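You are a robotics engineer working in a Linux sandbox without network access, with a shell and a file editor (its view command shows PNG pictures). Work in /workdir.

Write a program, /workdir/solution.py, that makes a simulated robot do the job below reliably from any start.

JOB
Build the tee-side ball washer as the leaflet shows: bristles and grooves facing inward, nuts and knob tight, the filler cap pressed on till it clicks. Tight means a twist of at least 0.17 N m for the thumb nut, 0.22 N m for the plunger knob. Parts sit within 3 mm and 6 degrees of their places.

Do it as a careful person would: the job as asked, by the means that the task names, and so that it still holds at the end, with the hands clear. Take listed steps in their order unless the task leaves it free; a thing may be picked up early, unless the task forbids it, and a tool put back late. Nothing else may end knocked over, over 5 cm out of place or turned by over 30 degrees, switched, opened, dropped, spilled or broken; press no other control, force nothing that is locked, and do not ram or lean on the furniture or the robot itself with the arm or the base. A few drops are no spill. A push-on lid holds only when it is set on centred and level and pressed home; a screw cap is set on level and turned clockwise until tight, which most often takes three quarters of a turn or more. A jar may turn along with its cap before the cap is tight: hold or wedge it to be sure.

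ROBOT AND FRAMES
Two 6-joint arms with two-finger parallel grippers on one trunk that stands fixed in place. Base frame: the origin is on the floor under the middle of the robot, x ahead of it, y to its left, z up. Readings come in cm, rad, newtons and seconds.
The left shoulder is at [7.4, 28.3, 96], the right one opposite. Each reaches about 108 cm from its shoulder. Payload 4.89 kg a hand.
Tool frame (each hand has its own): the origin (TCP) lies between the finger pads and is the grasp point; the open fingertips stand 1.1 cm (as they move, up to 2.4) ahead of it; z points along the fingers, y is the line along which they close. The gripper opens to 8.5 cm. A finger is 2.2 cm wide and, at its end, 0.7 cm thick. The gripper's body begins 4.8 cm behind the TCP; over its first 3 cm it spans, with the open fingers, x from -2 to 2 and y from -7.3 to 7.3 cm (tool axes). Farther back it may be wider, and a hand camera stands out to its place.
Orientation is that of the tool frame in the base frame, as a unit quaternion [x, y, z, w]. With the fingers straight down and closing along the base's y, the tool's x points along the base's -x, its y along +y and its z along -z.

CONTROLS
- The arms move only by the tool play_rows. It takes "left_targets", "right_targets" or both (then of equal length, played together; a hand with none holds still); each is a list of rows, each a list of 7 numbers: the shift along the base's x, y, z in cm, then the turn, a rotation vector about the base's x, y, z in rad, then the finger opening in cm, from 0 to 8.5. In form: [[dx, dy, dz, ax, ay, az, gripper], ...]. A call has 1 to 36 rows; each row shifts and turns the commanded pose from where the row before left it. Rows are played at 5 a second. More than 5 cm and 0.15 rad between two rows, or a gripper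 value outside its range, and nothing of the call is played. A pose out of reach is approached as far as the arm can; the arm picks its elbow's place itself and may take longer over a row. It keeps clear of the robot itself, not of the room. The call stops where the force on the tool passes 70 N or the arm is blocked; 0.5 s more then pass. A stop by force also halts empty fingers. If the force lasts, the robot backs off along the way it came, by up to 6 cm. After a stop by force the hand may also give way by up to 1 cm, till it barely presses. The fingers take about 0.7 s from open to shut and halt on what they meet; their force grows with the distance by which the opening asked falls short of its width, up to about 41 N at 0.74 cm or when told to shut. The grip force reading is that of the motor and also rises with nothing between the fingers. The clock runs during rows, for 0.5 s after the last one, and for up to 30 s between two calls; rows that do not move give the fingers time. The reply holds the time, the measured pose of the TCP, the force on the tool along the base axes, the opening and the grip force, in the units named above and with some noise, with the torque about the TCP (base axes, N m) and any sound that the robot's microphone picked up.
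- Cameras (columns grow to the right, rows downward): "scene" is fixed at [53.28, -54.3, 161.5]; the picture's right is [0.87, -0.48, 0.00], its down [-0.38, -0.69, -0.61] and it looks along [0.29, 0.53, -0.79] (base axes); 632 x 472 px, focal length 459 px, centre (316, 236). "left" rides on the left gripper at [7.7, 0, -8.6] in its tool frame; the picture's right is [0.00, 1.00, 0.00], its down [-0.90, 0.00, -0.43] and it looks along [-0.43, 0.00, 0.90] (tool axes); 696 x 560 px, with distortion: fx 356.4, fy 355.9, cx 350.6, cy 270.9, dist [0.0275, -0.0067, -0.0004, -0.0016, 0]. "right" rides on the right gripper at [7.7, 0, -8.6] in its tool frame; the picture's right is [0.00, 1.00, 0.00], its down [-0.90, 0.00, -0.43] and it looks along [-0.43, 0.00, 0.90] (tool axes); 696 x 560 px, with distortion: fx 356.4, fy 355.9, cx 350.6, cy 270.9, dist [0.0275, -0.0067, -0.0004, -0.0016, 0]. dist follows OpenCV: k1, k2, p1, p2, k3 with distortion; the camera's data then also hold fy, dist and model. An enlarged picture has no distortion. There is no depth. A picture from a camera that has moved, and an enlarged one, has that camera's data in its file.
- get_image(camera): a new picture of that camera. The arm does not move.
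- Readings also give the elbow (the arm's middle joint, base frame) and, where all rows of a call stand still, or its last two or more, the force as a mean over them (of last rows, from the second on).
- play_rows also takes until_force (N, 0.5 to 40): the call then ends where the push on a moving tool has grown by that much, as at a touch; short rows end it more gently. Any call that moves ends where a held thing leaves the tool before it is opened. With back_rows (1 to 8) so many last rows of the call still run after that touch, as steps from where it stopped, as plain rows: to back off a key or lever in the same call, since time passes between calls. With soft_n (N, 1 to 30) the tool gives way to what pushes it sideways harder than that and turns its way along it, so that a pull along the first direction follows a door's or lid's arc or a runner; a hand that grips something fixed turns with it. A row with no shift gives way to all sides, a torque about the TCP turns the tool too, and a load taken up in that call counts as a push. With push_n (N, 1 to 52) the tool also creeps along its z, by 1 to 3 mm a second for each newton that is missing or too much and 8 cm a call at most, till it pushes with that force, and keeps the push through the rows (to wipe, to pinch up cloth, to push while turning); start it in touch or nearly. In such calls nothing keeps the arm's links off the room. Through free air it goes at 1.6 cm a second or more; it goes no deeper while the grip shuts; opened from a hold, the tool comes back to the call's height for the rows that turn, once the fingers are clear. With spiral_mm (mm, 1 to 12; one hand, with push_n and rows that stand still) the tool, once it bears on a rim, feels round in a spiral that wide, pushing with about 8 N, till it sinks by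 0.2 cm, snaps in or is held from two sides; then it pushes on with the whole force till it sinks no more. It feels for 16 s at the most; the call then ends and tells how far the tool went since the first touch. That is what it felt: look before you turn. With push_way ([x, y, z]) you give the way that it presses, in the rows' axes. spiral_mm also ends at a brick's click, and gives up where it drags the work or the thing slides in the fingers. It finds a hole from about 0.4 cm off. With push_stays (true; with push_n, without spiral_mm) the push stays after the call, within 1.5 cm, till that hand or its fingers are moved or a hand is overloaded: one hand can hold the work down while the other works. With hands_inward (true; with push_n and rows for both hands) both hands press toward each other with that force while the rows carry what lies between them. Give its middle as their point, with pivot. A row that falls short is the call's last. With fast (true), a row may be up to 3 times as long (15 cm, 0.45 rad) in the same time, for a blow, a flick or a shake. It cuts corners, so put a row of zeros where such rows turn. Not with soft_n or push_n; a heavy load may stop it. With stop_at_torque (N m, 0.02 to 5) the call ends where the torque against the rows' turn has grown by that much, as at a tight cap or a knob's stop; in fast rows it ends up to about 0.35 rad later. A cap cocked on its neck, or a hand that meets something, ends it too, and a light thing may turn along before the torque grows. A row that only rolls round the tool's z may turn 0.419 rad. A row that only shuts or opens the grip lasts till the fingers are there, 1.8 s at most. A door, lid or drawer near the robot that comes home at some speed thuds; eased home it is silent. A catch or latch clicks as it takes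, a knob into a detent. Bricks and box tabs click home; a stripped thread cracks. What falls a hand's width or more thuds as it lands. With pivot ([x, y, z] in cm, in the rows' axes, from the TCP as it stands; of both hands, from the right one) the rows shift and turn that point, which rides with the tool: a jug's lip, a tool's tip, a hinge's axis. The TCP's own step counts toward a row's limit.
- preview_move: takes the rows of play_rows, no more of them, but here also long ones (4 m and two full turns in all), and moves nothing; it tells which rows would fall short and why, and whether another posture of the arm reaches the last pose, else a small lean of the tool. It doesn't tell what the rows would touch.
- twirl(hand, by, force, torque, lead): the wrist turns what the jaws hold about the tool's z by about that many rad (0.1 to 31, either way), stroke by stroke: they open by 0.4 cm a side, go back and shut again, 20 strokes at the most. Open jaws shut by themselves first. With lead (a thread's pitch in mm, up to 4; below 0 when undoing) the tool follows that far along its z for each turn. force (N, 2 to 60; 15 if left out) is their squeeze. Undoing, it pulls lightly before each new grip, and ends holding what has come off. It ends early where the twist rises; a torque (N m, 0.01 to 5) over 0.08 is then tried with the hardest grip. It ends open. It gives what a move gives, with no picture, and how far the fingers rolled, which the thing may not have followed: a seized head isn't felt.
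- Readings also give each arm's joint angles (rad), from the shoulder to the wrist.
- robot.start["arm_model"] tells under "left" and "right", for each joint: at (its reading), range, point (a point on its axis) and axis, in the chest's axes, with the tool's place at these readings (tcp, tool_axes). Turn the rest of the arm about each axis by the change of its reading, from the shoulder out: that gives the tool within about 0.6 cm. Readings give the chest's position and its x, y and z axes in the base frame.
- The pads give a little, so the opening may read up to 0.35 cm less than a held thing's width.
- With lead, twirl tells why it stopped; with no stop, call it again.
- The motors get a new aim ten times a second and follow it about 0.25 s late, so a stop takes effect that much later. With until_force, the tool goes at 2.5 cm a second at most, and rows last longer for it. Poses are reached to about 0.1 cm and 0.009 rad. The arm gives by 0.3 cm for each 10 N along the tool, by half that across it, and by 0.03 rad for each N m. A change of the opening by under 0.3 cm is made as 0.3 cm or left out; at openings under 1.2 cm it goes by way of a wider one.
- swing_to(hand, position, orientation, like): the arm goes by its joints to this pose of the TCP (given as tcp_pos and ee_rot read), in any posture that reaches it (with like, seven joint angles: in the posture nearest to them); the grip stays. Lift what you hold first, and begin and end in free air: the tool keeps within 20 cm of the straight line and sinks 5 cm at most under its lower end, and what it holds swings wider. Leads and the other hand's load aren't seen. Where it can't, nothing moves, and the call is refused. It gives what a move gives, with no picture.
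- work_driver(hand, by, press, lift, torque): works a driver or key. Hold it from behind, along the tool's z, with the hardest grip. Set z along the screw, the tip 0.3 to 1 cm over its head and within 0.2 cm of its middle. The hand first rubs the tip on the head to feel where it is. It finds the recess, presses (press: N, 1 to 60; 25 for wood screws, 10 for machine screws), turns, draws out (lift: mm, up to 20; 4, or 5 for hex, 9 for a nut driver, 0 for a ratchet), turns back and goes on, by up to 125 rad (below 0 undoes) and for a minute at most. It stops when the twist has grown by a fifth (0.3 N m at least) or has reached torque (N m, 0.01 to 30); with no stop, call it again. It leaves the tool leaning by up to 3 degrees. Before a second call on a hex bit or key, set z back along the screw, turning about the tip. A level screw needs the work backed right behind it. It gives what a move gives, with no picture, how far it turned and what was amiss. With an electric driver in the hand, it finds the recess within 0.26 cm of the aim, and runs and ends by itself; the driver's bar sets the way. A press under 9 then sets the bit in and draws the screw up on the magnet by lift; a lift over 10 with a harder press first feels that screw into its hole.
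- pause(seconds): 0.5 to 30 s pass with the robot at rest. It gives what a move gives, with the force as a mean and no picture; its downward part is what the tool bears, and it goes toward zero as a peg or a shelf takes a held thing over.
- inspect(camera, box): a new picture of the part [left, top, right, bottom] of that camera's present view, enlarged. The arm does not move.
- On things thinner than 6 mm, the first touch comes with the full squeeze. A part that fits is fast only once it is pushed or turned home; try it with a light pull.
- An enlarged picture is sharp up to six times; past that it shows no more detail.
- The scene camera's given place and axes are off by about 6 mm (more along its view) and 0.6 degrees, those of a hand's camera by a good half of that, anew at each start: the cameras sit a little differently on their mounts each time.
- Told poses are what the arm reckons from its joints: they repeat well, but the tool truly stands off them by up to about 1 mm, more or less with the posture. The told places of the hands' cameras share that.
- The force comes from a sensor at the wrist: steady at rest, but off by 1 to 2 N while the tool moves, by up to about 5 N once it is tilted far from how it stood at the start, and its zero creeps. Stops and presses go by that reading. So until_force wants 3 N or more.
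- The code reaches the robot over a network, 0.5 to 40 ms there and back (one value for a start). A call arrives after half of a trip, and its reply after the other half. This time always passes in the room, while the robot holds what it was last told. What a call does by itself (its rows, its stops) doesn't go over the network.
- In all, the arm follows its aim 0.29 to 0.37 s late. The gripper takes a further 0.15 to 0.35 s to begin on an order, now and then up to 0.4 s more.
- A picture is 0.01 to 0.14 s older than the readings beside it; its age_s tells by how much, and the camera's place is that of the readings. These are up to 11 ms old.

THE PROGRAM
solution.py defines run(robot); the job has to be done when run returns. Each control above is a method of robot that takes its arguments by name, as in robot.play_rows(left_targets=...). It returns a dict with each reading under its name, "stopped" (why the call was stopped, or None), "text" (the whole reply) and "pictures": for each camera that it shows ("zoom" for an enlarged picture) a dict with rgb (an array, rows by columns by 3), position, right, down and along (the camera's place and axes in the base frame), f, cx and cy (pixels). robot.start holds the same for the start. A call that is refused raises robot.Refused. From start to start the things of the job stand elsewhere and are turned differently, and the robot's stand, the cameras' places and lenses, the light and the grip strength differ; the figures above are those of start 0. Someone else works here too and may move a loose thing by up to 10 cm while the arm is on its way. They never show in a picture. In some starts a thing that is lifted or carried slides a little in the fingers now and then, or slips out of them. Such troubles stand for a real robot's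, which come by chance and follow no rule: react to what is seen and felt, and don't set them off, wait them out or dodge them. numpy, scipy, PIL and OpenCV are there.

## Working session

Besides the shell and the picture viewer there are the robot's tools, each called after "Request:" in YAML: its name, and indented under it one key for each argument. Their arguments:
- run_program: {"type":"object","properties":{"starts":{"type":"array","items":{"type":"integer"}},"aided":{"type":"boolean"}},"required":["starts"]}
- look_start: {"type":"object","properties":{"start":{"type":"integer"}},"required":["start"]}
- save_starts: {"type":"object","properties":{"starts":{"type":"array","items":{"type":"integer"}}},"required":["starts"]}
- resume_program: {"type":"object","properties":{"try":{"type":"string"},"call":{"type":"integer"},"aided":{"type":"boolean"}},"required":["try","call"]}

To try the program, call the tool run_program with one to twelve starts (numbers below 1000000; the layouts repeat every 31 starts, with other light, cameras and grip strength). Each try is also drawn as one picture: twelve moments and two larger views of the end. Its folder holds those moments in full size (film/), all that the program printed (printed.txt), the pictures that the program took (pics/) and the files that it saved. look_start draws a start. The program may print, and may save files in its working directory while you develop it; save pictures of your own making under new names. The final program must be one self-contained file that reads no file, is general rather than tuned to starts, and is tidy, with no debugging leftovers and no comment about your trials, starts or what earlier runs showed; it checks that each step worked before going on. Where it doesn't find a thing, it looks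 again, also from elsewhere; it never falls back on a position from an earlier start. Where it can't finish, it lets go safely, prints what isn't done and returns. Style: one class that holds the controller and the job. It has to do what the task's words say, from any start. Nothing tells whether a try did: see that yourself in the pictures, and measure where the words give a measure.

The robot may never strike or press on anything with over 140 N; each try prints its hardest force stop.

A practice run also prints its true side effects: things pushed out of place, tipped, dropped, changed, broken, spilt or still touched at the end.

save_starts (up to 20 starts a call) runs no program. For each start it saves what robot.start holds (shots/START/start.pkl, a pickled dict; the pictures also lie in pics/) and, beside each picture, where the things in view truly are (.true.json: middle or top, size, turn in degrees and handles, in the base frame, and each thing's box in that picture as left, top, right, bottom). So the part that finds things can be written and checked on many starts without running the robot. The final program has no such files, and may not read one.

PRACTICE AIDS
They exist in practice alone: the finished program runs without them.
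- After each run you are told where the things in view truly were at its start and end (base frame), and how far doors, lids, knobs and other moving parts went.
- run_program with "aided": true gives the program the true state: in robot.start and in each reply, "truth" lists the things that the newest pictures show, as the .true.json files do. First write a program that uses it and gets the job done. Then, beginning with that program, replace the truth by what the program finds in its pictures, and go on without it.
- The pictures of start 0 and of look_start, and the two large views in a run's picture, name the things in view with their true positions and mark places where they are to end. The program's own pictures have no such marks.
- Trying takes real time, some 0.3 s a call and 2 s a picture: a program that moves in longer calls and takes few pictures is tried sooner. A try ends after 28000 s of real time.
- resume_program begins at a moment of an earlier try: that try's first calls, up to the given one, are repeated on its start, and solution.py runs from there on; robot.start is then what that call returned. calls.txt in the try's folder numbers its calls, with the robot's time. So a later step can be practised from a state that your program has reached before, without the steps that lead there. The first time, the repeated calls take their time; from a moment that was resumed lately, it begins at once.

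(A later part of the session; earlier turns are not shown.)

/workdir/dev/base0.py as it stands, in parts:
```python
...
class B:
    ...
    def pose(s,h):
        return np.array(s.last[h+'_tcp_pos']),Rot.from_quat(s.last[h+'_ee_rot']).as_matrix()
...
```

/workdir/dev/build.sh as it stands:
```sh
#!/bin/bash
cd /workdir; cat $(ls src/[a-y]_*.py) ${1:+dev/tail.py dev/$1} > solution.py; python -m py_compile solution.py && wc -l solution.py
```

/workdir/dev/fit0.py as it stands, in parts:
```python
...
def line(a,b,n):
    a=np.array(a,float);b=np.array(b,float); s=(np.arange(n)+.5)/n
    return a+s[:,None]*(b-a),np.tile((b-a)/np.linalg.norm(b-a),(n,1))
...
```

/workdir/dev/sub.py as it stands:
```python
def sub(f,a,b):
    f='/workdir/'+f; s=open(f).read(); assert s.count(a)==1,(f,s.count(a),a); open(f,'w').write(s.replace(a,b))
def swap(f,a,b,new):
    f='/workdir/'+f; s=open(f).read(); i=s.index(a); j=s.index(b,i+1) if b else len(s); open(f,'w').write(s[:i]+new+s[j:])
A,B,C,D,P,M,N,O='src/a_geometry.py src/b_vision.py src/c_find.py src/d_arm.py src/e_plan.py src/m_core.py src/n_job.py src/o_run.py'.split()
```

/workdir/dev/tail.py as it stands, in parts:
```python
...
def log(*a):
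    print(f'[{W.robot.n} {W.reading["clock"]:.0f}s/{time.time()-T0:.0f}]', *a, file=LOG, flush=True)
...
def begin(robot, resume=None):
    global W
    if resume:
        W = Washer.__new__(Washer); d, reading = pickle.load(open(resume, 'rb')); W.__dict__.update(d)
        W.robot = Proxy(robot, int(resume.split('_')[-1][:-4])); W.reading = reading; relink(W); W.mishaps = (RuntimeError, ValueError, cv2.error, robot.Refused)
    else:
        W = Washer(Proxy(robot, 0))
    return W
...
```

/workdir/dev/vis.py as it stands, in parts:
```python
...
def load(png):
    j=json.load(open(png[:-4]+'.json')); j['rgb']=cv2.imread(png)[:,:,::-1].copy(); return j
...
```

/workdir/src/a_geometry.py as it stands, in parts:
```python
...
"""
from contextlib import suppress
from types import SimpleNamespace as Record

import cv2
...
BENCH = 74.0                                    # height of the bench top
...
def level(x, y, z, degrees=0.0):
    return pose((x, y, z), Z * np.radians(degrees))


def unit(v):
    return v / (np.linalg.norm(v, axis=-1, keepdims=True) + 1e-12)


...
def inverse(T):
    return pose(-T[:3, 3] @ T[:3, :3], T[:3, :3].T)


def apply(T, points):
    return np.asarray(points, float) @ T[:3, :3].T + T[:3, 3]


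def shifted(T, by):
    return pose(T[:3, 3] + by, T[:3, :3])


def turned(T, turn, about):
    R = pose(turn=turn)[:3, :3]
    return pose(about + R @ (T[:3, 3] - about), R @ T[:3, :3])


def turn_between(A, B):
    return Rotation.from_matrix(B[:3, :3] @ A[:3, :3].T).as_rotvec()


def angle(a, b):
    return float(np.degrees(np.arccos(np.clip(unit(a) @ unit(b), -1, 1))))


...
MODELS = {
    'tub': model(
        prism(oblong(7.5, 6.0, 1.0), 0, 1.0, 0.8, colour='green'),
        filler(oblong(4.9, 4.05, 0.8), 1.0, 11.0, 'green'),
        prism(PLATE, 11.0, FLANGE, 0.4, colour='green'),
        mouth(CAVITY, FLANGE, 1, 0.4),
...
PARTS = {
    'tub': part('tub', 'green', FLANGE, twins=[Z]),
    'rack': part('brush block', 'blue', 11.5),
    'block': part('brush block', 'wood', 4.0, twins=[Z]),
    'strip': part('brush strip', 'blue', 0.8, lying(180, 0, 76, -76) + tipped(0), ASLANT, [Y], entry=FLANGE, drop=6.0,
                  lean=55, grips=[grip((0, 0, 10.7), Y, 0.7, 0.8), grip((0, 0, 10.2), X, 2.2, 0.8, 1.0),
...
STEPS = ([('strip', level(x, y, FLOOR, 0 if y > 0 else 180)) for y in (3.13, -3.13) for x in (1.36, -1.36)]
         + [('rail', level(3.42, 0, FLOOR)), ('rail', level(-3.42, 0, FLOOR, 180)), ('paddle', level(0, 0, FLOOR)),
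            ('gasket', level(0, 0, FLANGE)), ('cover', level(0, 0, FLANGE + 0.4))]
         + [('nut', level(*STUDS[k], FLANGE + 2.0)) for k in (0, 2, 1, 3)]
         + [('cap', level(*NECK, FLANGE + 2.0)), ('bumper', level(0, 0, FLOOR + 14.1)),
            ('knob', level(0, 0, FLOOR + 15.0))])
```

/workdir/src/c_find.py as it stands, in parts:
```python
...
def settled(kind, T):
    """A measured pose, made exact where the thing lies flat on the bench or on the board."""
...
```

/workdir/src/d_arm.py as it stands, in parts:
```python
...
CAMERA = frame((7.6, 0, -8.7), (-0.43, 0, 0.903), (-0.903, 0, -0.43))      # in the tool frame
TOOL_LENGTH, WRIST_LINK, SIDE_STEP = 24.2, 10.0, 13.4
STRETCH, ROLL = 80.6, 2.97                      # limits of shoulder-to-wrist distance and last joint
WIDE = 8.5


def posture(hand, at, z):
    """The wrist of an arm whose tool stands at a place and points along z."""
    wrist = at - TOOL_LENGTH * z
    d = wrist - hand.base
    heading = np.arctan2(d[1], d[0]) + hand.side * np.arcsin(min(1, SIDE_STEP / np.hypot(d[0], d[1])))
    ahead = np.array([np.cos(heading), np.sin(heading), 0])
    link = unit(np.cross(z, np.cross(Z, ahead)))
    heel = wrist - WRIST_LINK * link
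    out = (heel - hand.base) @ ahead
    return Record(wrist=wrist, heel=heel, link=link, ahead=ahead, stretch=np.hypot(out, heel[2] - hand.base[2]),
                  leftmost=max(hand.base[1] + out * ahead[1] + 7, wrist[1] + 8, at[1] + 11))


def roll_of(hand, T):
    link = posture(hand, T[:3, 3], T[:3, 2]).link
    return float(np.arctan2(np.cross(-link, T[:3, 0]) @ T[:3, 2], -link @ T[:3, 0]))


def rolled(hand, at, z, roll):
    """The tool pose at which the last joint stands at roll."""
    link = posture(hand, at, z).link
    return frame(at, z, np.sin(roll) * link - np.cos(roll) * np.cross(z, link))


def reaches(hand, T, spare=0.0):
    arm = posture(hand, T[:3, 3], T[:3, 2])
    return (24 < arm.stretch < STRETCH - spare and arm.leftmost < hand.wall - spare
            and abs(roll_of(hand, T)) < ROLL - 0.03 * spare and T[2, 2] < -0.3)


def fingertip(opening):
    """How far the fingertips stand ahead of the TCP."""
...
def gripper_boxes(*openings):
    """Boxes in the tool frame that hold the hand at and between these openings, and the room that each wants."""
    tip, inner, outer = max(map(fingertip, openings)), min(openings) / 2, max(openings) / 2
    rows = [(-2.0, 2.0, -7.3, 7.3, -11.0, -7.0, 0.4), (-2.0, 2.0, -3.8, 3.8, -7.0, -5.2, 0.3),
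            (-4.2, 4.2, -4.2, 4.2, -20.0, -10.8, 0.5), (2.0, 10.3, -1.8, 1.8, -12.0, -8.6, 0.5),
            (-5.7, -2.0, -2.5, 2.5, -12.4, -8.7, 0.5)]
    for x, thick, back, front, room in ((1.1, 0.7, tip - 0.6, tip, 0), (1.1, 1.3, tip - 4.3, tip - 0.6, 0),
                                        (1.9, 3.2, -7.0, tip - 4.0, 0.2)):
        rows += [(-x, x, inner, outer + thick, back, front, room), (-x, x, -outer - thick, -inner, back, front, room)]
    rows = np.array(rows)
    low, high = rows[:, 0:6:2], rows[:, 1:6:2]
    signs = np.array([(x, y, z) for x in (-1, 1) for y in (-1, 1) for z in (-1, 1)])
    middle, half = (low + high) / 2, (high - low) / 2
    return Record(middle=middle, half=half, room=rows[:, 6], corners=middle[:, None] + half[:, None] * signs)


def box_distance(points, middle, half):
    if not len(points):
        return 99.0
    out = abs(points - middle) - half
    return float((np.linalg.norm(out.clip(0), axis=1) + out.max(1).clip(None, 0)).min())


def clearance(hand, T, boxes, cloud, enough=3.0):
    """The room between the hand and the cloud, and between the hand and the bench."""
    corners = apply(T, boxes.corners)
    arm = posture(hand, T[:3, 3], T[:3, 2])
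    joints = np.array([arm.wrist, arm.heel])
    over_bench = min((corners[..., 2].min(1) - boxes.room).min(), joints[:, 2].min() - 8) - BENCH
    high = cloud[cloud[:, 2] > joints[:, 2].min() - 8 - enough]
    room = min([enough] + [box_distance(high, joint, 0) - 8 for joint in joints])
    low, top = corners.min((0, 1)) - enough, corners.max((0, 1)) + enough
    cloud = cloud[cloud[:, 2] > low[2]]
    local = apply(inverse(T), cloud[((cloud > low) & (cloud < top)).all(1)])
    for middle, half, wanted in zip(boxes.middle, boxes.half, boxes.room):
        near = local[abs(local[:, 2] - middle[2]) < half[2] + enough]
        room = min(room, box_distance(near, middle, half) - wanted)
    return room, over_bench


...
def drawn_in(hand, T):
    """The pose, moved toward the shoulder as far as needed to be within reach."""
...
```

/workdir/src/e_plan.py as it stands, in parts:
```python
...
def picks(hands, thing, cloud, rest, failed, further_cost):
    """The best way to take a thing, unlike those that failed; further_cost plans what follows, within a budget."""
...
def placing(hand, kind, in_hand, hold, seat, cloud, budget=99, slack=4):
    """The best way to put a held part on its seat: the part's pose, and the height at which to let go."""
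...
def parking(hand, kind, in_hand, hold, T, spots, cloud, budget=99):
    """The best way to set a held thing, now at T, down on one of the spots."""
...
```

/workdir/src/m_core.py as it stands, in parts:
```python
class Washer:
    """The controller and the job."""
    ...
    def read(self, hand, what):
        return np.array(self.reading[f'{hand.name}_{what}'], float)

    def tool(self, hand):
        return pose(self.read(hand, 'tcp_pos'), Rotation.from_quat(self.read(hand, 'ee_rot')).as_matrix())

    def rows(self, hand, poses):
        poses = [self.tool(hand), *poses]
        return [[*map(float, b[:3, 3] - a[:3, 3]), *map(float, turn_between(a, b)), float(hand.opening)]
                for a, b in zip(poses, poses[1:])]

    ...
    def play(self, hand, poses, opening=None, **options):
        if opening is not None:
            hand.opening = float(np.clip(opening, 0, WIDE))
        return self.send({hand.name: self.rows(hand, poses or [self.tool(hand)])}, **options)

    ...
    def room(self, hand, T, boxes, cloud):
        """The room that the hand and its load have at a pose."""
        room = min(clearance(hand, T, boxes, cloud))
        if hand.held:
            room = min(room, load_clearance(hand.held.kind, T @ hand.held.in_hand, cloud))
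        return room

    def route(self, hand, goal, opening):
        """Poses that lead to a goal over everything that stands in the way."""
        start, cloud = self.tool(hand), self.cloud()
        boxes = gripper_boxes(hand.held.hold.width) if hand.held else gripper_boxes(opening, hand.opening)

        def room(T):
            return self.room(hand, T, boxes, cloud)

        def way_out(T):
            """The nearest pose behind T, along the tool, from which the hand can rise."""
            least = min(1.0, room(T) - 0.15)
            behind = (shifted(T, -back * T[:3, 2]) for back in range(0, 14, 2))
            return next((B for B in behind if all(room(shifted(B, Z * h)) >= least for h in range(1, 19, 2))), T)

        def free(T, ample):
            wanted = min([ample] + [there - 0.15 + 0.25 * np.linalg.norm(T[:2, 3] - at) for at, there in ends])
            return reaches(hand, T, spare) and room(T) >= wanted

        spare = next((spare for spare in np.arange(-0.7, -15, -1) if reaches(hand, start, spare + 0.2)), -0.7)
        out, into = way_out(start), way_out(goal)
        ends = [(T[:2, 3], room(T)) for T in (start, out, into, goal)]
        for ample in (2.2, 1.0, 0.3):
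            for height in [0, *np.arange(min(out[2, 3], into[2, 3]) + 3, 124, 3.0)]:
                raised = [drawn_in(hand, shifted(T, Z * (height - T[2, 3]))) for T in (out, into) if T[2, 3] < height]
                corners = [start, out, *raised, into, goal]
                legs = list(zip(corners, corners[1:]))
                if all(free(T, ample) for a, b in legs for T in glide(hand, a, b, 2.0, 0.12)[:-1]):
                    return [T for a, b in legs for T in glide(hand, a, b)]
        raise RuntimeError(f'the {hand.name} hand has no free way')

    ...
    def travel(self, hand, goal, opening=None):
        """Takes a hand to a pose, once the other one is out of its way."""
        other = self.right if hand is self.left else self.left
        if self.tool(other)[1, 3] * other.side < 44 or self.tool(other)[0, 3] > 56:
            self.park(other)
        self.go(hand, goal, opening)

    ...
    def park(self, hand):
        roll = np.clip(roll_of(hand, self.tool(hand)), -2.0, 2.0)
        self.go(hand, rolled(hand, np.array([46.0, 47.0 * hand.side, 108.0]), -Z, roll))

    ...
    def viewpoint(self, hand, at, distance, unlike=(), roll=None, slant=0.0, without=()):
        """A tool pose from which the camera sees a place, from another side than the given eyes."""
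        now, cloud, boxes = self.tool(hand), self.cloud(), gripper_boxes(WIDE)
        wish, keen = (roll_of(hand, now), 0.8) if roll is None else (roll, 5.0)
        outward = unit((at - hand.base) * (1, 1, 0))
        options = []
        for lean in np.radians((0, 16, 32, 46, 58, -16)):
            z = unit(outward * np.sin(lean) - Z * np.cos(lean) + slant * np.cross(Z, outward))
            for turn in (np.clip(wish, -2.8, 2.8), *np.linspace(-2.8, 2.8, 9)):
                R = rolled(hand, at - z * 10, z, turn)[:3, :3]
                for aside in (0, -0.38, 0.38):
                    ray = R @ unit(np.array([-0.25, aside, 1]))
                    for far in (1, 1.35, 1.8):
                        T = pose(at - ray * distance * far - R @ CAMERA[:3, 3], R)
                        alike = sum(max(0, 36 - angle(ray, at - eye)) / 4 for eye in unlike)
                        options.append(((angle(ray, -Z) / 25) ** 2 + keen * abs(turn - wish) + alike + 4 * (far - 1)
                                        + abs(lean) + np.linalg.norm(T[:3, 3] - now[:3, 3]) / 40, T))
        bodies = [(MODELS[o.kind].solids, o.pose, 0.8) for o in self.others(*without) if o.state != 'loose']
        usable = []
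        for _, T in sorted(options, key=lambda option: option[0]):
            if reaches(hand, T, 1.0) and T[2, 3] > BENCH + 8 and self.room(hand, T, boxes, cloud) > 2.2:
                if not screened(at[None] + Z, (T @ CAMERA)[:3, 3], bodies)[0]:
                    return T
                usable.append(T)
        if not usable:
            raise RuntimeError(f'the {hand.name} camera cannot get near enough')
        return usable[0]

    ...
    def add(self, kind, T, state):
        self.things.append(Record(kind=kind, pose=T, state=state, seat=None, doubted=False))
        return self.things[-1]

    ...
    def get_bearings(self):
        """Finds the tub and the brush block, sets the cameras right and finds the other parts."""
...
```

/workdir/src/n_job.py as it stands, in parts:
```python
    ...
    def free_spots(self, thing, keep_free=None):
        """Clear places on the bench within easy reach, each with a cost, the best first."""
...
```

```bash
cd /workdir; cp -r src dev/src_035 2>/dev/null; cd dev; python - <<'EOF'
from sub import *
sub(D,'''TOOL_LENGTH, WRIST_LINK, SIDE_STEP = 24.2, 10.0, 13.4
''','''UPPER_ARM, FOREARM, SIDE_STEP, WRIST_LINK, TOOL_LENGTH = 42.5, 39.2, 13.4, 10.0, 24.2
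''')
sub(D,'''def reaches(hand, T, spare=0.0):
    arm = posture(hand, T[:3, 3], T[:3, 2])
    return (24 < arm.stretch < STRETCH - spare and arm.leftmost < hand.wall - spare
            and abs(roll_of(hand, T)) < ROLL - 0.03 * spare and T[2, 2] < -0.3)


''','')
sub(D,'''    rows = [(-2.0, 2.0, -7.3, 7.3, -11.0, -7.0, 0.4), (-2.0, 2.0, -3.8, 3.8, -7.0, -5.2, 0.3),
            (-4.2, 4.2, -4.2, 4.2, -20.0, -10.8, 0.5), (2.0, 10.3, -1.8, 1.8, -12.0, -8.6, 0.5),
''','''    rows = [(-4.2, 4.2, -4.2, 4.2, -20.0, -10.8, 0.5), (-2.0, 2.0, -7.3, 7.3, -11.0, -7.0, 0.4),
            (-2.0, 2.0, -3.8, 3.8, -7.0, -5.2, 0.3), (2.0, 10.3, -1.8, 1.8, -12.0, -8.6, 0.5),
''')
sub(D,'''def clearance(hand, T, boxes, cloud, enough=3.0):''','''OPEN_HAND = gripper_boxes(WIDE)


def own_room(hand, T, arm):
    """The room between the open hand, less its flange, and its own forearm and wrist."""
    outward = hand.side * np.cross(Z, arm.ahead)
    end = arm.heel + SIDE_STEP * outward
    back = unit(hand.base - end)
    cosine = min(1.0, (FOREARM ** 2 + arm.stretch ** 2 - UPPER_ARM ** 2) / (2 * FOREARM * arm.stretch))
    elbow = end + FOREARM * (cosine * back + np.sqrt(1 - cosine ** 2) * unit(Z - back * back[2]))
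    axes = np.r_[np.linspace(arm.heel, end + 2.5 * outward, 9), np.linspace(end, elbow, 20)]
    out = abs(apply(inverse(T), axes)[:, None] - OPEN_HAND.middle[1:]) - OPEN_HAND.half[1:]
    return float(np.linalg.norm(out.clip(0), axis=2).min()) - 5.0


def reaches(hand, T, spare=0.0):
    """Whether an arm can take a pose, clear of the wall and of itself."""
    arm = posture(hand, T[:3, 3], T[:3, 2])
    return (24 < arm.stretch < STRETCH - spare and arm.leftmost < hand.wall - spare and T[2, 2] < -0.3
            and abs(roll_of(hand, T)) < ROLL - 0.03 * spare and own_room(hand, T, arm) > 1.8 + 0.5 * spare)


def clearance(hand, T, boxes, cloud, enough=3.0):''')
EOF
grep -n "gripper_boxes(WIDE)" ../src/*; sed -i 's/self.tool(hand), self.cloud(), gripper_boxes(WIDE)/self.tool(hand), self.cloud()/; s/now, cloud, boxes = self.tool(hand), self.cloud()$/now, cloud = self.tool(hand), self.cloud()/' ../src/m_core.py; python - <<'EOF'
from sub import *
sub(M,'self.room(hand, T, boxes, cloud) > 2.2','self.room(hand, T, OPEN_HAND, cloud) > 2.2')
sub(O,'gripper_boxes(WIDE)','OPEN_HAND')
EOF
cat > w12.py <<'EOF'
from lib import *
st=pickle.load(open('/workdir/shots/2/start.pkl','rb'))
class R: start=st; Refused=KeyError
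w=Washer(R); h=w.right
def own(h,T): return own_room(h,T,posture(h,T[:3,3],T[:3,2]))
if __name__=='__main__':
    bad=pose([64.81,-10.42,77.94],Rotation.from_quat([0.787,-0.323,0.486,0.2]).as_matrix()); print(own(h,bad))
    t=time.time(); [reaches(h,bad) for _ in range(1000)]; print(time.time()-t,'ms')
    arm=posture(h,np.array([70.,-20,75]),-Z); outer=h.side*np.cross(Z,arm.ahead)
    for fw in (-45,0,45):
      for a in (0,20,30,35,40,45,50,60):
        z=unit(np.sin(np.radians(a))*outer+np.cos(np.radians(a))*(np.sin(np.radians(fw))*arm.ahead-np.cos(np.radians(fw))*Z))
        print(fw,a,np.round([own(h,rolled(h,np.array([70.,-20,75]),z,r)) for r in np.linspace(-2.97,2.97,13)],1))
EOF
python w12.py; sed -n 118,128p ../src/m_core.py
```

```text
../src/d_arm.py:63:OPEN_HAND = gripper_boxes(WIDE)
../src/m_core.py:154:        now, cloud, boxes = self.tool(hand), self.cloud(), gripper_boxes(WIDE)
../src/o_run.py:21:        elif self.room(hand, T, gripper_boxes(WIDE), self.cloud()) < 2.2:
-0.4294792211981502
0.2502248287200928 ms
-45 0 [7.5 7.5 8.5 8.5 7.5 7.2 7.2 7.6 8.5 8.5 8.  7.5 7.5]
-45 20 [6.7 7.1 7.1 6.6 5.1 5.1 6.3 7.2 7.2 7.3 6.6 6.6 6.5]
-45 30 [5.9 6.  5.9 5.2 3.5 3.7 5.4 6.  6.  6.4 5.6 5.9 5.6]
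-45 35 [5.5 5.3 5.3 4.5 2.8 2.9 5.  5.3 5.3 5.8 5.1 5.4 5.1]
-45 40 [5.1 4.7 4.7 3.9 2.  2.  4.4 4.6 4.6 5.3 4.5 4.9 4.5]
-45 45 [4.5 4.  3.9 3.3 1.1 1.2 3.8 3.9 3.9 4.6 3.9 4.3 3.9]
-45 50 [3.9 3.2 3.2 2.9 0.3 0.5 3.  3.2 3.2 3.9 3.4 3.8 3.4]
-45 60 [ 2.8  1.8  1.7  2.4 -1.2 -1.2  1.4  1.8  1.8  2.5  2.2  2.7  2.3]
0 0 [7.5 7.5 8.5 8.5 7.5 7.2 7.2 7.6 8.5 8.5 8.  7.5 7.5]
0 20 [6.3 6.6 6.6 5.9 4.4 4.5 5.9 6.6 6.6 6.9 6.1 6.3 6.1]
0 30 [5.4 5.1 5.1 4.3 2.5 2.7 4.7 5.  5.  5.6 4.8 5.2 4.9]
0 35 [4.8 4.3 4.2 3.6 1.5 1.7 4.1 4.2 4.2 4.9 4.2 4.5 4.2]
0 40 [4.1 3.4 3.4 3.  0.5 0.8 3.4 3.4 3.4 4.1 3.5 3.9 3.5]
0 45 [ 3.4  2.6  2.6  2.6 -0.4 -0.2  2.6  2.6  2.6  3.4  2.9  3.3  2.9]
0 50 [ 2.8  1.8  1.8  2.4 -1.2 -1.1  1.9  1.8  1.9  2.5  2.3  2.7  2.3]
0 60 [ 1.7  0.4  0.4  1.8 -2.1 -2.7  0.4  0.6  0.6  1.   1.3  1.6  1.1]
45 0 [7.5 7.5 8.5 8.5 7.5 7.2 7.2 7.6 8.5 8.5 8.  7.5 7.5]
45 20 [5.7 5.6 5.6 4.8 3.1 3.3 5.2 5.6 5.6 6.1 5.3 5.6 5.3]
45 30 [4.1 3.5 3.4 3.  0.6 0.8 3.5 3.4 3.5 4.2 3.6 3.9 3.6]
45 35 [ 3.2  2.4  2.4  2.5 -0.6 -0.4  2.5  2.4  2.4  3.2  2.7  3.1  2.7]
45 40 [ 2.5  1.4  1.4  2.3 -1.5 -1.6  1.5  1.4  1.5  2.1  2.   2.4  1.9]
45 45 [ 1.8  0.5  0.5  1.9 -2.  -2.6  0.5  0.6  0.7  1.1  1.3  1.7  1.2]
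45 50 [ 1.1 -0.3 -0.2  0.9 -2.1 -3.3 -0.5  0.1 -0.   0.2  0.9  1.   0.6]
45 60 [-0.1 -1.1 -1.2 -0.7 -1.6 -4.2 -2.3 -0.2 -1.3 -1.3  0.5 -0.2 -0.1]
        other = self.right if hand is self.left else self.left
        if self.tool(other)[1, 3] * other.side < 44 or self.tool(other)[0, 3] > 56:
            self.park(other)
        self.go(hand, goal, opening)

    def go(self, hand, goal, opening=None):
        opening = hand.opening if opening is None or hand.held else opening
        self.free_fingers(hand, opening)
        self.move(hand, self.route(hand, goal, opening) + [goal], opening)
        if np.linalg.norm(self.tool(hand)[:3, 3] - goal[:3, 3]) > 1.0:
            raise RuntimeError(f'the {hand.name} hand fell short')
```

```bash
cd /workdir/dev; python - <<'EOF'
from sub import *
sub(D,'''WIDE = 8.5
''','''WIDE = 8.5
PARKED = {1: np.array([46.0, 47.0, 108.0]), -1: np.array([46.0, -47.0, 108.0])}     # where an idle hand waits
''')
sub(D,'''    """Whether an arm can take a pose, clear of the wall and of itself."""
    arm = posture(hand, T[:3, 3], T[:3, 2])
    return (24 < arm.stretch < STRETCH - spare and arm.leftmost < hand.wall - spare and T[2, 2] < -0.3
''','''    """Whether an arm can take a pose, clear of the wall, of the idle hand and of itself."""
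    arm = posture(hand, T[:3, 3], T[:3, 2])
    return (24 < arm.stretch < STRETCH - spare and arm.leftmost < hand.wall - spare and T[2, 2] < -0.3
            and all(np.hypot(*(joint - PARKED[-hand.side])[:2]) > 20 + spare for joint in (arm.wrist, arm.heel))
''')
swap(M,'''        for ample in (2.2, 1.0, 0.3):
''','''                legs = list(zip''','''        for ample, upright in product((2.2, 1.0, 0.3), (False, True)):
            for height in [0, *np.arange(min(out[2, 3], into[2, 3]) + 3, 124, 3.0)]:
                tops = [drawn_in(hand, shifted(T, Z * (height - T[2, 3]))) if T[2, 3] < height else T
                        for T in (out, into)]
                plumb = [drawn_in(hand, rolled(hand, T[:3, 3], -Z, roll_of(hand, T))) for T in tops if upright]
                corners = [start, out, tops[0], *plumb, tops[1], into, goal]
''')
sub(A,'from contextlib import suppress\n','from contextlib import suppress\nfrom itertools import product\n')
EOF
cat > y2.py <<'EOF'
def run(robot):
    w=begin(robot); w.get_bearings()
    rng=np.random.default_rng(int(abs(w.tub.pose[0,3])*1000))
    def own(h,T): return own_room(h,T,posture(h,T[:3,3],T[:3,2]))
    def err(h,T): return round(float(np.linalg.norm((w.tool(h)-T)[:3,3])),2), round(float(np.linalg.norm(turn_between(T,w.tool(h)))),3)
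    cloud=w.cloud(); worst=[]; n=0
    for h in w.hands:
        for k in range(45):
            while True:
                at=np.array([rng.uniform(58,100),rng.uniform(-45,50),rng.uniform(82,102)])
                z=unit(rng.normal(size=3))
                if z[2]>-0.3: continue
                T=rolled(h,at,z,rng.uniform(-2.97,2.97))
                if not reaches(h,T): continue
                arm=posture(h,at,z); side=h.side*z@np.cross(Z,arm.ahead)
                idle=min(np.hypot(*(j-PARKED[-h.side])[:2]) for j in (arm.wrist,arm.heel))
                if not [own(h,T)<2.3,own(h,T)<2.3 and abs(roll_of(h,T)+0.7)>0.7,side<-0.85,z[2]>-0.42,idle<23][k%5]: continue
                if w.room(h,T,OPEN_HAND,cloud)>2.4: break
            try:
                t=time.process_time(); c=w.reading['clock']
                w.travel(h,T,2.0 if k%2 else 8.5); e1=err(h,T); t=time.process_time()-t
                s=w.play(h,[],8.5 if k%2 else 2.0); e2=err(h,T); n+=1
                line_=f"{h.name} {k%5} {at.round(0)} z {z.round(2)} side {side:.2f} roll {roll_of(h,T):.1f} own {own(h,T):.1f} idle {idle:.0f} {w.reading[h.name+'_joint angles']} {e1} {e2} {s} cpu {t:.1f} dt {w.reading['clock']-c:.0f}"
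                log(line_); worst.append(max(e1[0],e2[0]))
                if s or max(e1[0],e2[0])>0.25 or max(e1[1],e2[1])>0.025: print(line_)
            except Exception as e:
                print('EXC',w.robot.n,h.name,at.round(0),z.round(2),f'side {side:.2f} roll {roll_of(h,T):.1f}',repr(e)[:300],w.reading[h.name+'_joint angles'])
    print(n,'poses; worst',max(worst))
    for h in w.hands[::-1]: w.park(h)
EOF
./build.sh y2.py
```

```text
2258 solution.py
```

Request:
run_program:
  starts: [1056,1057]
  aided: true

```text
start 1056: the program ran to its end; ended at 810 s after 231 calls; force stops 0; side effects: none; picture: runs/041_start1056/film.png
truly, at the start (base frame, cm): washer tub middle [88.1, 13.6, 81.5], turned 15.0 degrees; brush strip middle [79.0, 43.6, 80.4], turned -91.0 degrees; brush strip middle [78.9, 38.6, 80.4], turned -91.0 degrees; brush strip middle [78.8, 33.6, 80.4], turned -91.0 degrees; brush strip middle [78.7, 28.6, 80.4], turned -91.0 degrees; guide rail middle [71.4, 44.7, 80.4], turned -91.0 degrees; guide rail middle [71.3, 40.2, 80.4], turned -91.0 degrees; ball paddle middle [71.1, 31.2, 82.8], turned -91.0 degrees; lid gasket middle [95.7, -9.8, 75.4], turned -95.0 degrees; washer cover middle [74.8, -7.3, 75.6], turned -139.0 degrees; splash bumper middle [86.8, -23.9, 75.4], turned 164.0 degrees; thumb nut middle [73.4, 19.2, 74.5], turned 52.0 degrees; thumb nut middle [67.6, -38.4, 74.5], turned 29.0 degrees; thumb nut middle [71.0, -26.3, 75.5], turned 141.0 degrees; thumb nut middle [94.8, -30.5, 75.1], turned -127.0 degrees; plunger knob middle [101.7, 7.1, 76.0], turned 12.0 degrees
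truly, at the end (base frame, cm): washer tub middle [88.1, 13.6, 81.5], turned 15.0 degrees; brush strip middle [79.0, 43.6, 80.4], turned -91.0 degrees; brush strip middle [78.9, 38.6, 80.4], turned -91.0 degrees; brush strip middle [78.8, 33.6, 80.4], turned -91.0 degrees; brush strip middle [78.7, 28.6, 80.4], turned -91.0 degrees; guide rail middle [71.4, 44.7, 80.4], turned -91.0 degrees; guide rail middle [71.3, 40.2, 80.4], turned -91.0 degrees; ball paddle middle [71.1, 31.2, 82.8], turned -91.0 degrees; lid gasket middle [95.7, -9.8, 75.4], turned -95.0 degrees; washer cover middle [74.8, -7.3, 75.6], turned -139.0 degrees; splash bumper middle [86.8, -23.9, 75.4], turned 164.0 degrees; thumb nut middle [73.4, 19.2, 74.5], turned 52.0 degrees; thumb nut middle [67.6, -38.4, 74.5], turned 29.0 degrees; thumb nut middle [71.0, -26.3, 75.5], turned 141.0 degrees; thumb nut middle [94.8, -30.5, 75.1], turned -127.0 degrees; plunger knob middle [101.7, 7.1, 76.0], turned 12.0 degrees
right 1 [ 89. -16. 100.] z [ 0.55 -0.57 -0.62] side 0.72 roll -2.2 own 2.2 idle 57 [0.347, 0.892, 0.0, 0.997, 2.375, 2.368, -2.168] (0.25, 0.007) (0.28, 0.007) None cpu 0.5 dt 14
right 2 [ 93. -24.  93.] z [ 0.24  0.85 -0.46] side -0.89 roll 1.2 own 8.5 idle 96 [-0.206, 0.965, 0.0, 1.052, 2.149, 0.483, 1.18] (0.26, 0.005) (0.25, 0.005) None cpu 0.1 dt 12
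90 poses; worst 0.28

start 1057: the program ran to its end; ended at 855 s after 233 calls; force stops 0; side effects: none; picture: runs/041_start1057/film.png
truly, at the start (base frame, cm): washer tub middle [73.6, 5.6, 81.5], turned 124.0 degrees; brush strip middle [89.9, 37.0, 80.4], turned -122.0 degrees; brush strip middle [87.3, 32.8, 80.4], turned -122.0 degrees; brush strip middle [84.6, 28.5, 80.4], turned -122.0 degrees; brush strip middle [82.0, 24.3, 80.4], turned -122.0 degrees; guide rail middle [83.9, 41.9, 80.4], turned -122.0 degrees; guide rail middle [81.6, 38.1, 80.4], turned -122.0 degrees; ball paddle middle [76.8, 30.5, 82.8], turned -122.0 degrees; lid gasket middle [94.4, -8.4, 74.9], turned 6.0 degrees; washer cover middle [70.5, -14.4, 75.6], turned -78.0 degrees; splash bumper middle [80.4, -46.2, 74.4], turned -116.0 degrees; thumb nut middle [80.4, -13.8, 74.5], turned -6.0 degrees; thumb nut middle [91.1, -45.8, 74.5], turned -116.0 degrees; thumb nut middle [73.7, -37.3, 75.5], turned -156.0 degrees; thumb nut middle [61.9, -27.9, 74.5], turned 106.0 degrees; plunger knob middle [65.8, -39.8, 76.0], turned 59.0 degrees
truly, at the end (base frame, cm): washer tub middle [73.9, 5.5, 81.5], turned 124.0 degrees; brush strip middle [89.9, 37.0, 80.4], turned -122.0 degrees; brush strip middle [87.3, 32.8, 80.4], turned -122.0 degrees; brush strip middle [84.6, 28.5, 80.4], turned -122.0 degrees; brush strip middle [82.0, 24.3, 80.4], turned -122.0 degrees; guide rail middle [83.9, 41.9, 80.4], turned -122.0 degrees; guide rail middle [81.6, 38.1, 80.4], turned -122.0 degrees; ball paddle middle [76.8, 30.5, 82.8], turned -122.0 degrees; lid gasket middle [94.4, -8.4, 74.9], turned 6.0 degrees; washer cover middle [70.5, -14.4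, 75.6], turned -78.0 degrees; splash bumper middle [80.4, -46.2, 74.4], turned -116.0 degrees; thumb nut middle [80.4, -13.8, 74.5], turned -6.0 degrees; thumb nut middle [91.1, -45.8, 74.5], turned -116.0 degrees; thumb nut middle [73.7, -37.3, 75.5], turned -156.0 degrees; plunger knob middle [65.8, -39.8, 76.0], turned 59.0 degrees; filler cap middle [96.3, -35.6, 74.6], turned -80.0 degrees
EXC 58 left [62. 42. 85.] [ 0.54 -0.78 -0.32] side -0.94 roll -2.4 Refused('row 29 steps farther than a row can; nothing moved') [-0.222, 0.347, 0.0, 2.18, 3.208, 1.258, 0.335]
EXC 68 left [ 59. -28.  90.] [-0.15 -0.91 -0.38] side -0.87 roll -2.7 RuntimeError('stopped in row 20 (left hand): the arm was blocked (forearm on something outside); the commanded pose is now the measured one') [0.522, 0.977, 0.0, 1.311, 3.005, 0.532, 2.665]
EXC 77 left [64. 43. 90.] [ 0.58 -0.73 -0.36] side -0.93 roll -0.6 Refused('row 21 steps farther than a row can; nothing moved') [0.785, 0.838, 0.0, 0.932, 1.244, 2.468, 2.669]
EXC 91 left [ 85. -18.  89.] [ 0.86 -0.41 -0.3 ] side 0.08 roll -2.4 RuntimeError('stopped in row 19 (left hand): the arm was blocked; the commanded pose is now the measured one') [0.529, 1.126, 0.0, 0.96, 3.349, 1.649, 2.386]
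86 poses; worst 0.24
```

```bash
cd /workdir/dev; python - <<'EOF'
from sub import *
swap(D,'def posture(','def roll_of(','''def posture(hand, at, z):
    """The wrist of an arm whose tool stands at a place and points along z."""
    wrist = at - TOOL_LENGTH * z
    d = wrist - hand.base
    heading = np.arctan2(d[1], d[0]) + hand.side * np.arcsin(min(1, SIDE_STEP / np.hypot(d[0], d[1])))
    ahead, left = np.array([[np.cos(heading), np.sin(heading), 0], [-np.sin(heading), np.cos(heading), 0]])
    link = unit(np.cross(z, left))
    heel = wrist - WRIST_LINK * link
    end = heel + SIDE_STEP * hand.side * left
    return Record(wrist=wrist, heel=heel, end=end, link=link, ahead=ahead, stretch=np.linalg.norm(end - hand.base),
                  leftmost=max(end[1] + 7, wrist[1] + 8, at[1] + 11))


def elbow_of(hand, arm):
    """The elbow, which stands over the line from the shoulder to the forearm's end."""
    back = unit(hand.base - arm.end)
    cosine = np.clip((FOREARM ** 2 + arm.stretch ** 2 - UPPER_ARM ** 2) / (2 * FOREARM * arm.stretch), -1, 1)
    return arm.end + FOREARM * (cosine * back + np.sqrt(1 - cosine ** 2) * unit(Z - back * back[2]))


''')
swap(D,'''    outward = hand.side * np.cross(Z, arm.ahead)''','''    out = abs(apply(inverse(T), axes)''','''    axes = np.r_[np.linspace(arm.heel, 1.2 * arm.end - 0.2 * arm.heel, 9),
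                 np.linspace(arm.end, elbow_of(hand, arm), 20)]
''')
sub(D,'''OPEN_HAND = gripper_boxes(WIDE)


''','''def rod_distance(points, a, b):
    along = ((points - a) @ (b - a) / ((b - a) @ (b - a))).clip(0, 1)
    return box_distance(points - np.outer(along, b - a), a, 0)


''')
sub(D,'''def box_distance(''','''OPEN_HAND = gripper_boxes(WIDE)


def box_distance(''')
swap(D,'''    """The room between the hand and the cloud, and''','''    low, top = corners.min''','''    """The room between hand or arm and the cloud, and between them and the bench."""
    corners = apply(T, boxes.corners)
    arm = posture(hand, T[:3, 3], T[:3, 2])
    lowest = min(arm.wrist[2], arm.heel[2]) - 8
    over_bench = min((corners[..., 2].min(1) - boxes.room).min(), lowest) - BENCH
    high = cloud[cloud[:, 2] > lowest - enough]
    rods = ((arm.wrist, arm.heel, 7.5), (arm.heel, arm.end, 7.5), (arm.end, elbow_of(hand, arm), 5.5))
    room = min([enough] + [rod_distance(high, a, b) - radius for a, b, radius in rods])
''')
sub(M,'''        poses = [self.tool(hand), *poses]
''','''        poses = [self.tool(hand), *poses]
        poses[1:] = [T for a, b in zip(poses, poses[1:]) for T in line(a, b, 4.9, 0.148)]
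''')
EOF
cat > w13.py <<'EOF'
from w12 import *
m=st['arm_model']['left']; chest=pose(st['chest position'],np.array(st['chest axes'],float).T); h=w.left
def fk(q):
    T=np.eye(4)
    for a,a0,p,ax in zip(q,m['at'],m['point'],m['axis']):
        T=T@turned(np.eye(4),np.array(ax,float)*(a-a0),np.array(p,float))
    return chest@T@pose(m['tcp'],np.array(m['tool_axes'],float).T)
tub=apply(level(73.6,5.6,BENCH,124),MODELS['tub'].cloud)
for q in ([0.522, 0.977, 0.0, 1.311, 3.005, 0.532, 2.665],[0.529, 1.126, 0.0, 0.96, 3.349, 1.649, 2.386]):
    T=fk(q); arm=posture(h,T[:3,3],T[:3,2]); e=elbow_of(h,arm)
    print(T[:3,3],T[:3,2],arm.wrist,arm.heel,arm.end,e,[round(rod_distance(tub,a,b),1) for a,b in ((arm.wrist,arm.heel),(arm.heel,arm.end),(arm.end,e))],clearance(h,T,OPEN_HAND,tub))
EOF
python w13.py; python w12.py | head -3
```

```text
[ 58.569 -27.811  91.327] [-0.141 -0.913 -0.382] [ 61.984  -5.713 100.581] [55.453 -1.951 94.009] [62.14   9.661 94.009] [ 36.536  24.406 119.771] [15.4, 7.7, 7.7] (0.15153175961351284, np.float64(12.009041318282826))
[ 85.222 -17.693  97.187] [ 0.86  -0.412 -0.302] [ 64.422  -7.715 104.496] [61.807 -6.185 94.966] [68.574  5.381 94.966] [ 39.127  22.61  114.271] [13.2, 6.1, 6.1] (-1.399057778133736, np.float64(12.966423493555766))
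-0.4229739777731023
0.3669159412384033 ms
-45 0 [7.5 7.5 8.5 8.5 7.5 7.2 7.2 7.6 8.5 8.5 8.  7.5 7.5]
```

```bash
cd /workdir/dev; python - <<'EOF'
from sub import *
sub(D,'((arm.wrist, arm.heel, 7.5), (arm.heel, arm.end, 7.5), (arm.end, elbow_of(hand, arm), 5.5))','((arm.wrist, arm.heel, 8.0), (arm.heel, arm.end, 8.0), (arm.end, elbow_of(hand, arm), 6.0))')
EOF
cd ..; for d in runs/0[23]*; do n=$(ls $d | grep -c '^state_'); [ $n -gt 20 ] && echo -n "${d#runs/}:$n "; done; echo; grep -h "picks\|parking\|SAVED\|located" runs/028_start13/log.txt | cut -c1-170 | sed -n 30,60p; tail -12 dev/lib.py
```

```text
021_start0:28 021_start1:50 021_start2:52 021_start3:50 021_start4:50 021_start5:33 021_start6:51 021_start7:45 021_start8:50 021_start9:50 022_start10:28 022_start11:31 022_start13:27 022_start14:28 022_start15:32 022_start18:33 022_start19:23 022_start24:32 022_start30:21 026_start10:55 026_start11:51 026_start12:51 026_start13:40 026_start14:50 026_start15:51 026_start16:51 026_start17:56 026_start18:50 026_start19:56 026_start20:51 026_start21:51 028_start13:55 028_start19:52 028_start22:56 028_start24:52 028_start25:51 028_start27:51 028_start28:53 028_start29:51 028_start30:48 028_start7:51 032_start1011:53 032_start1020:49 032_start1023:51 032_start1024:50 032_start1025:50 032_start1026:50 032_start1027:50 032_start1028:50 032_start1029:51 032_start1030:52 032_start1031:53 032_start1032:50 033_start1033:50 033_start1034:52 033_start1035:52 033_start1036:50 033_start1037:50 033_start1038:50 033_start1039:53 033_start1040:50 033_start1041:51 033_start1043:50 033_start1055:57 033_start1062:54 
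[217 480s/598]   picks rail left tool [79.45 43.74 85.44] yaw 165.5 tilt 180.0 w 1.6 op 3.6 cost 2.8 3.1s
[223 495s/611] SAVED fetched
[235 517s/641] SAVED put on
[237 518s/643] SAVED done rail
[237 518s/643]   picks paddle left tool [76.06 30.62 87.55] yaw 75.5 tilt 180.0 w 1.0 op 3.0 cost 1.0 0.1s
[242 530s/654] SAVED fetched
[254 552s/682] SAVED put on
[257 554s/685] SAVED done paddle
[262 566s/696]   located gasket TRUE-EST [ 0.02 -0.03 -0.04] yaw -79.0 tilt 0 (est -79.0 0.2)
[262 566s/709]   picks gasket right tool [ 84.37 -17.31  77.65] yaw 101.1 tilt 172.0 w 1.79 op 3.79 cost 5.0 9.2s
[267 585s/724] SAVED fetched
[279 608s/764] SAVED put on
[281 611s/767] SAVED done gasket
[286 623s/777]   located cover TRUE-EST [ 0.02 -0.07 -0.  ] yaw 99.0 tilt 0 (est 99.0 0.0)
[286 623s/778]   picks cover left tool [89.58 57.57 77.3 ] yaw -171.0 tilt 180.0 w 7.58 op 8.5 cost 2.0 0.3s
[291 635s/790] SAVED fetched
[293 638s/796] SAVED trouble
[319 678s/851]   located cover TRUE-EST [-0.07  0.02 -0.  ] yaw 126.0 tilt 0 (est 126.2 0.0)
[325 703s/888]   located cover TRUE-EST [-0.05  0.04 -0.  ] yaw 126.0 tilt 0 (est 126.2 0.0)
[325 703s/888]   picks cover left tool [92.75 60.76 77.3 ] yaw -143.8 tilt 180.0 w 7.58 op 8.5 cost 2.0 0.1s
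[333 734s/913] SAVED fetched
[344 756s/946] SAVED put on
[346 758s/947] SAVED done cover
[351 768s/956]   located nut TRUE-EST [-0.01 -0.04 -0.04] yaw -101.0 tilt 0 (est -0.1 0.0)
[351 768s/958]   picks nut right tool [ 61.01 -35.06  76.68] yaw 179.9 tilt 180.0 w 2.28 op 4.279999999999999 cost 1.2 1.6s
[356 778s/967] SAVED fetched
[383 817s/1024] SAVED put on
[399 1004s/1394] SAVED done nut
[403 1011s/1401]   located nut TRUE-EST [-0.    0.06 -0.04] yaw 110.0 tilt 0 (est 0.8 0.0)
[403 1011s/1403]   picks nut right tool [ 63.2  -40.46  76.78] yaw 165.8 tilt 180.0 w 2.28 op 4.279999999999999 cost 1.1 1.5s
[409 1022s/1413] SAVED fetched
    uv=project(view,apply(T,MODELS[kind].corners)); c=(uv.min(0)+uv.max(0))/2; r=(uv.max(0)-uv.min(0)).max()/2*m; k=size/2/r
    im=cv2.warpAffine(view.levels[0].astype(np.uint8)[:,:,::-1],np.c_[np.eye(2)/k,c-r],(size,size),flags=cv2.INTER_CUBIC|cv2.WARP_INVERSE_MAP)
    e,o=visible_edges(view,kind,T,others)
    for u,oo in zip((project(view,apply(T,e[:,0]))-c+r)*k,o): cv2.circle(im,(int(u[0]*16),int(u[1]*16)),14,(255,0,255) if oo else (255,255,0),-1,cv2.LINE_AA,4)
    cv2.putText(im,f'{getattr(view,"n","")} {kind}',(3,14),0,.5,(255,255,255)); return im
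def fs(r): return 'None' if r is None else f"{ps(r.pose)} found {r.found:.2f} n {r.count} ev {r.evidence:.2f} ov {getattr(r,'overlap',0):.2f}"
def picfile(run,n):
    calls=[int(l.split()[0]) for l in open(f'{run}/calls.txt') if l.split()[-1]=='inspect']
    fs_=sorted(glob.glob(f'{run}/pics/*_zoom.png'),key=lambda f:int(f.split('/')[-1].split('_')[0]))
    return fs_[calls.index(n)-len(calls)]
def getview(run,n,mount,hidden):
    v=make_view(loadpic(picfile(run,n)),mount); v.hidden=hidden; v.n=n; return v
```

```bash
cd /workdir/dev; cat > w14.py <<'EOF'
from lib import *
import re,os
cases=[]
for run_ in sorted(glob.glob('/workdir/runs/03[23]_*')+glob.glob('/workdir/runs/02[68]_*')):
    if not os.path.exists(run_+'/log.txt'): continue
    states=sorted(int(f.split('_')[-1][:-4]) for f in glob.glob(run_+'/state_*.pkl'))
    for l in open(run_+'/log.txt'):
        m=re.match(r'\[(\d+) .*picks (\w+) (left|right) .*tilt ([\d.]+)',l)
        if m and float(m[4])<158 and os.path.exists(f'{run_}/rec_{m[1]}_{m[2]}.pkl'):
            cases.append((run_,int(m[1]),m[2],max(s for s in states if s<=int(m[1]))))
seen=set(); out={}
for run_,n,kind,s in cases[::-1]:
    r=pickle.load(open(f'{run_}/rec_{n}_{kind}.pkl','rb'))[-1]
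    key=(int(run_.split('start')[-1])%31,kind,tuple((r.pose[:2,3]/3).round()))
    if key in seen: continue
    seen.add(key)
    w=Washer.__new__(Washer); w.__dict__.update(pickle.load(open(f'{run_}/state_{s}.pkl','rb'))[0])
    for h in w.hands: h.held=None
    c=[t for t in w.things if t.kind==kind and t.state not in('fitted','racked')]
    thing=min(c,key=lambda t:np.linalg.norm((t.pose-r.pose)[:3,3])) if c else w.add(kind,r.pose,'loose')
    thing.pose,thing.state=settled(kind,r.pose),'loose'
    seat=[T for k,T in STEPS if k==kind][min(sum(k==kind for k,_ in STEPS)-1,sum(t.kind==kind and t.state=='fitted' for t in w.things))]
    rest=w.cloud([thing]); t=time.process_time(); how='fit'
    p=picks(w.hands,thing,w.cloud(),rest,[],lambda hand,in_hand,grasp,budget: None if PARTS[kind].round and grasp.aside else placing(hand,kind,in_hand,grasp.hold,w.tub.pose@seat,rest,budget))
    if not p:
        spots=w.free_spots(thing); how='park'
        p=picks(w.hands,thing,w.cloud(),rest,[],lambda hand,in_hand,grasp,budget: parking(hand,kind,in_hand,grasp.hold,thing.pose,spots,rest,budget))
    print(run_[14:],n,f'L{key[0]}',kind,thing.pose[:2,3].round(0),f'{angle(thing.pose[:3,2],Z):.0f}','|',how,p and f'{p.hand.name} {angle(p.tool[:3,2],-Z):.0f} {p.cost:.1f}',f'{time.process_time()-t:.0f}s',flush=True)
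EOF
(OMP_NUM_THREADS=1 SRC=/workdir/dev/src_035 python w14.py > /tmp/old.txt 2>&1 &) ; OMP_NUM_THREADS=1 python w14.py > /tmp/new.txt 2>&1; wc -l /tmp/old.txt /tmp/new.txt
```

```text
Still running in the background as job /tmp/bash_jobs.1000/4dd57d1efcf7 (pid 3063).
```

```bash
wc -l /tmp/old.txt /tmp/new.txt; paste -d'|' /tmp/old.txt <(cut -d'|' -f2 /tmp/new.txt) | awk -F'|' '{split($2,a," ");split($3,b," "); if (a[1]!=b[1]||a[2]!=b[2]||a[4]!=b[4]) print}'
```

```text
  33 /tmp/old.txt
  33 /tmp/new.txt
  66 total
028_start7 354 L7 nut [ 77. -41.] 90 | park right 48 6.7 10s| park right 40 7.5 12s
028_start22 522 L22 nut [66. 11.] 180 | park right 64 12.9 58s| park right 56 14.4 57s
028_start13 176 L13 strip [78. 16.] 90 | fit right 56 11.4 1s| fit right 48 12.0 1s
```

```bash
cd /workdir/dev; python - <<'EOF'
s=open('y2.py').read()
s=s.replace("if w.room(h,T,OPEN_HAND,cloud)>2.4: break","""if w.room(h,T,OPEN_HAND,cloud)<(0.15 if k%5==3 else 2.4) or min(clearance(h,T,OPEN_HAND,cloud[np.linalg.norm(cloud-at,axis=1)<16]))<2: continue
                if k%5!=3 or rod_distance(cloud,arm.heel,arm.end)<9 or rod_distance(cloud,arm.end,elbow_of(h,arm))<7: break""").replace("z[2]>-0.42,idle","z[2]>-0.75,idle")
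open('y2.py','w').write(s)
EOF
./build.sh y2.py
```

```text
2269 solution.py
```

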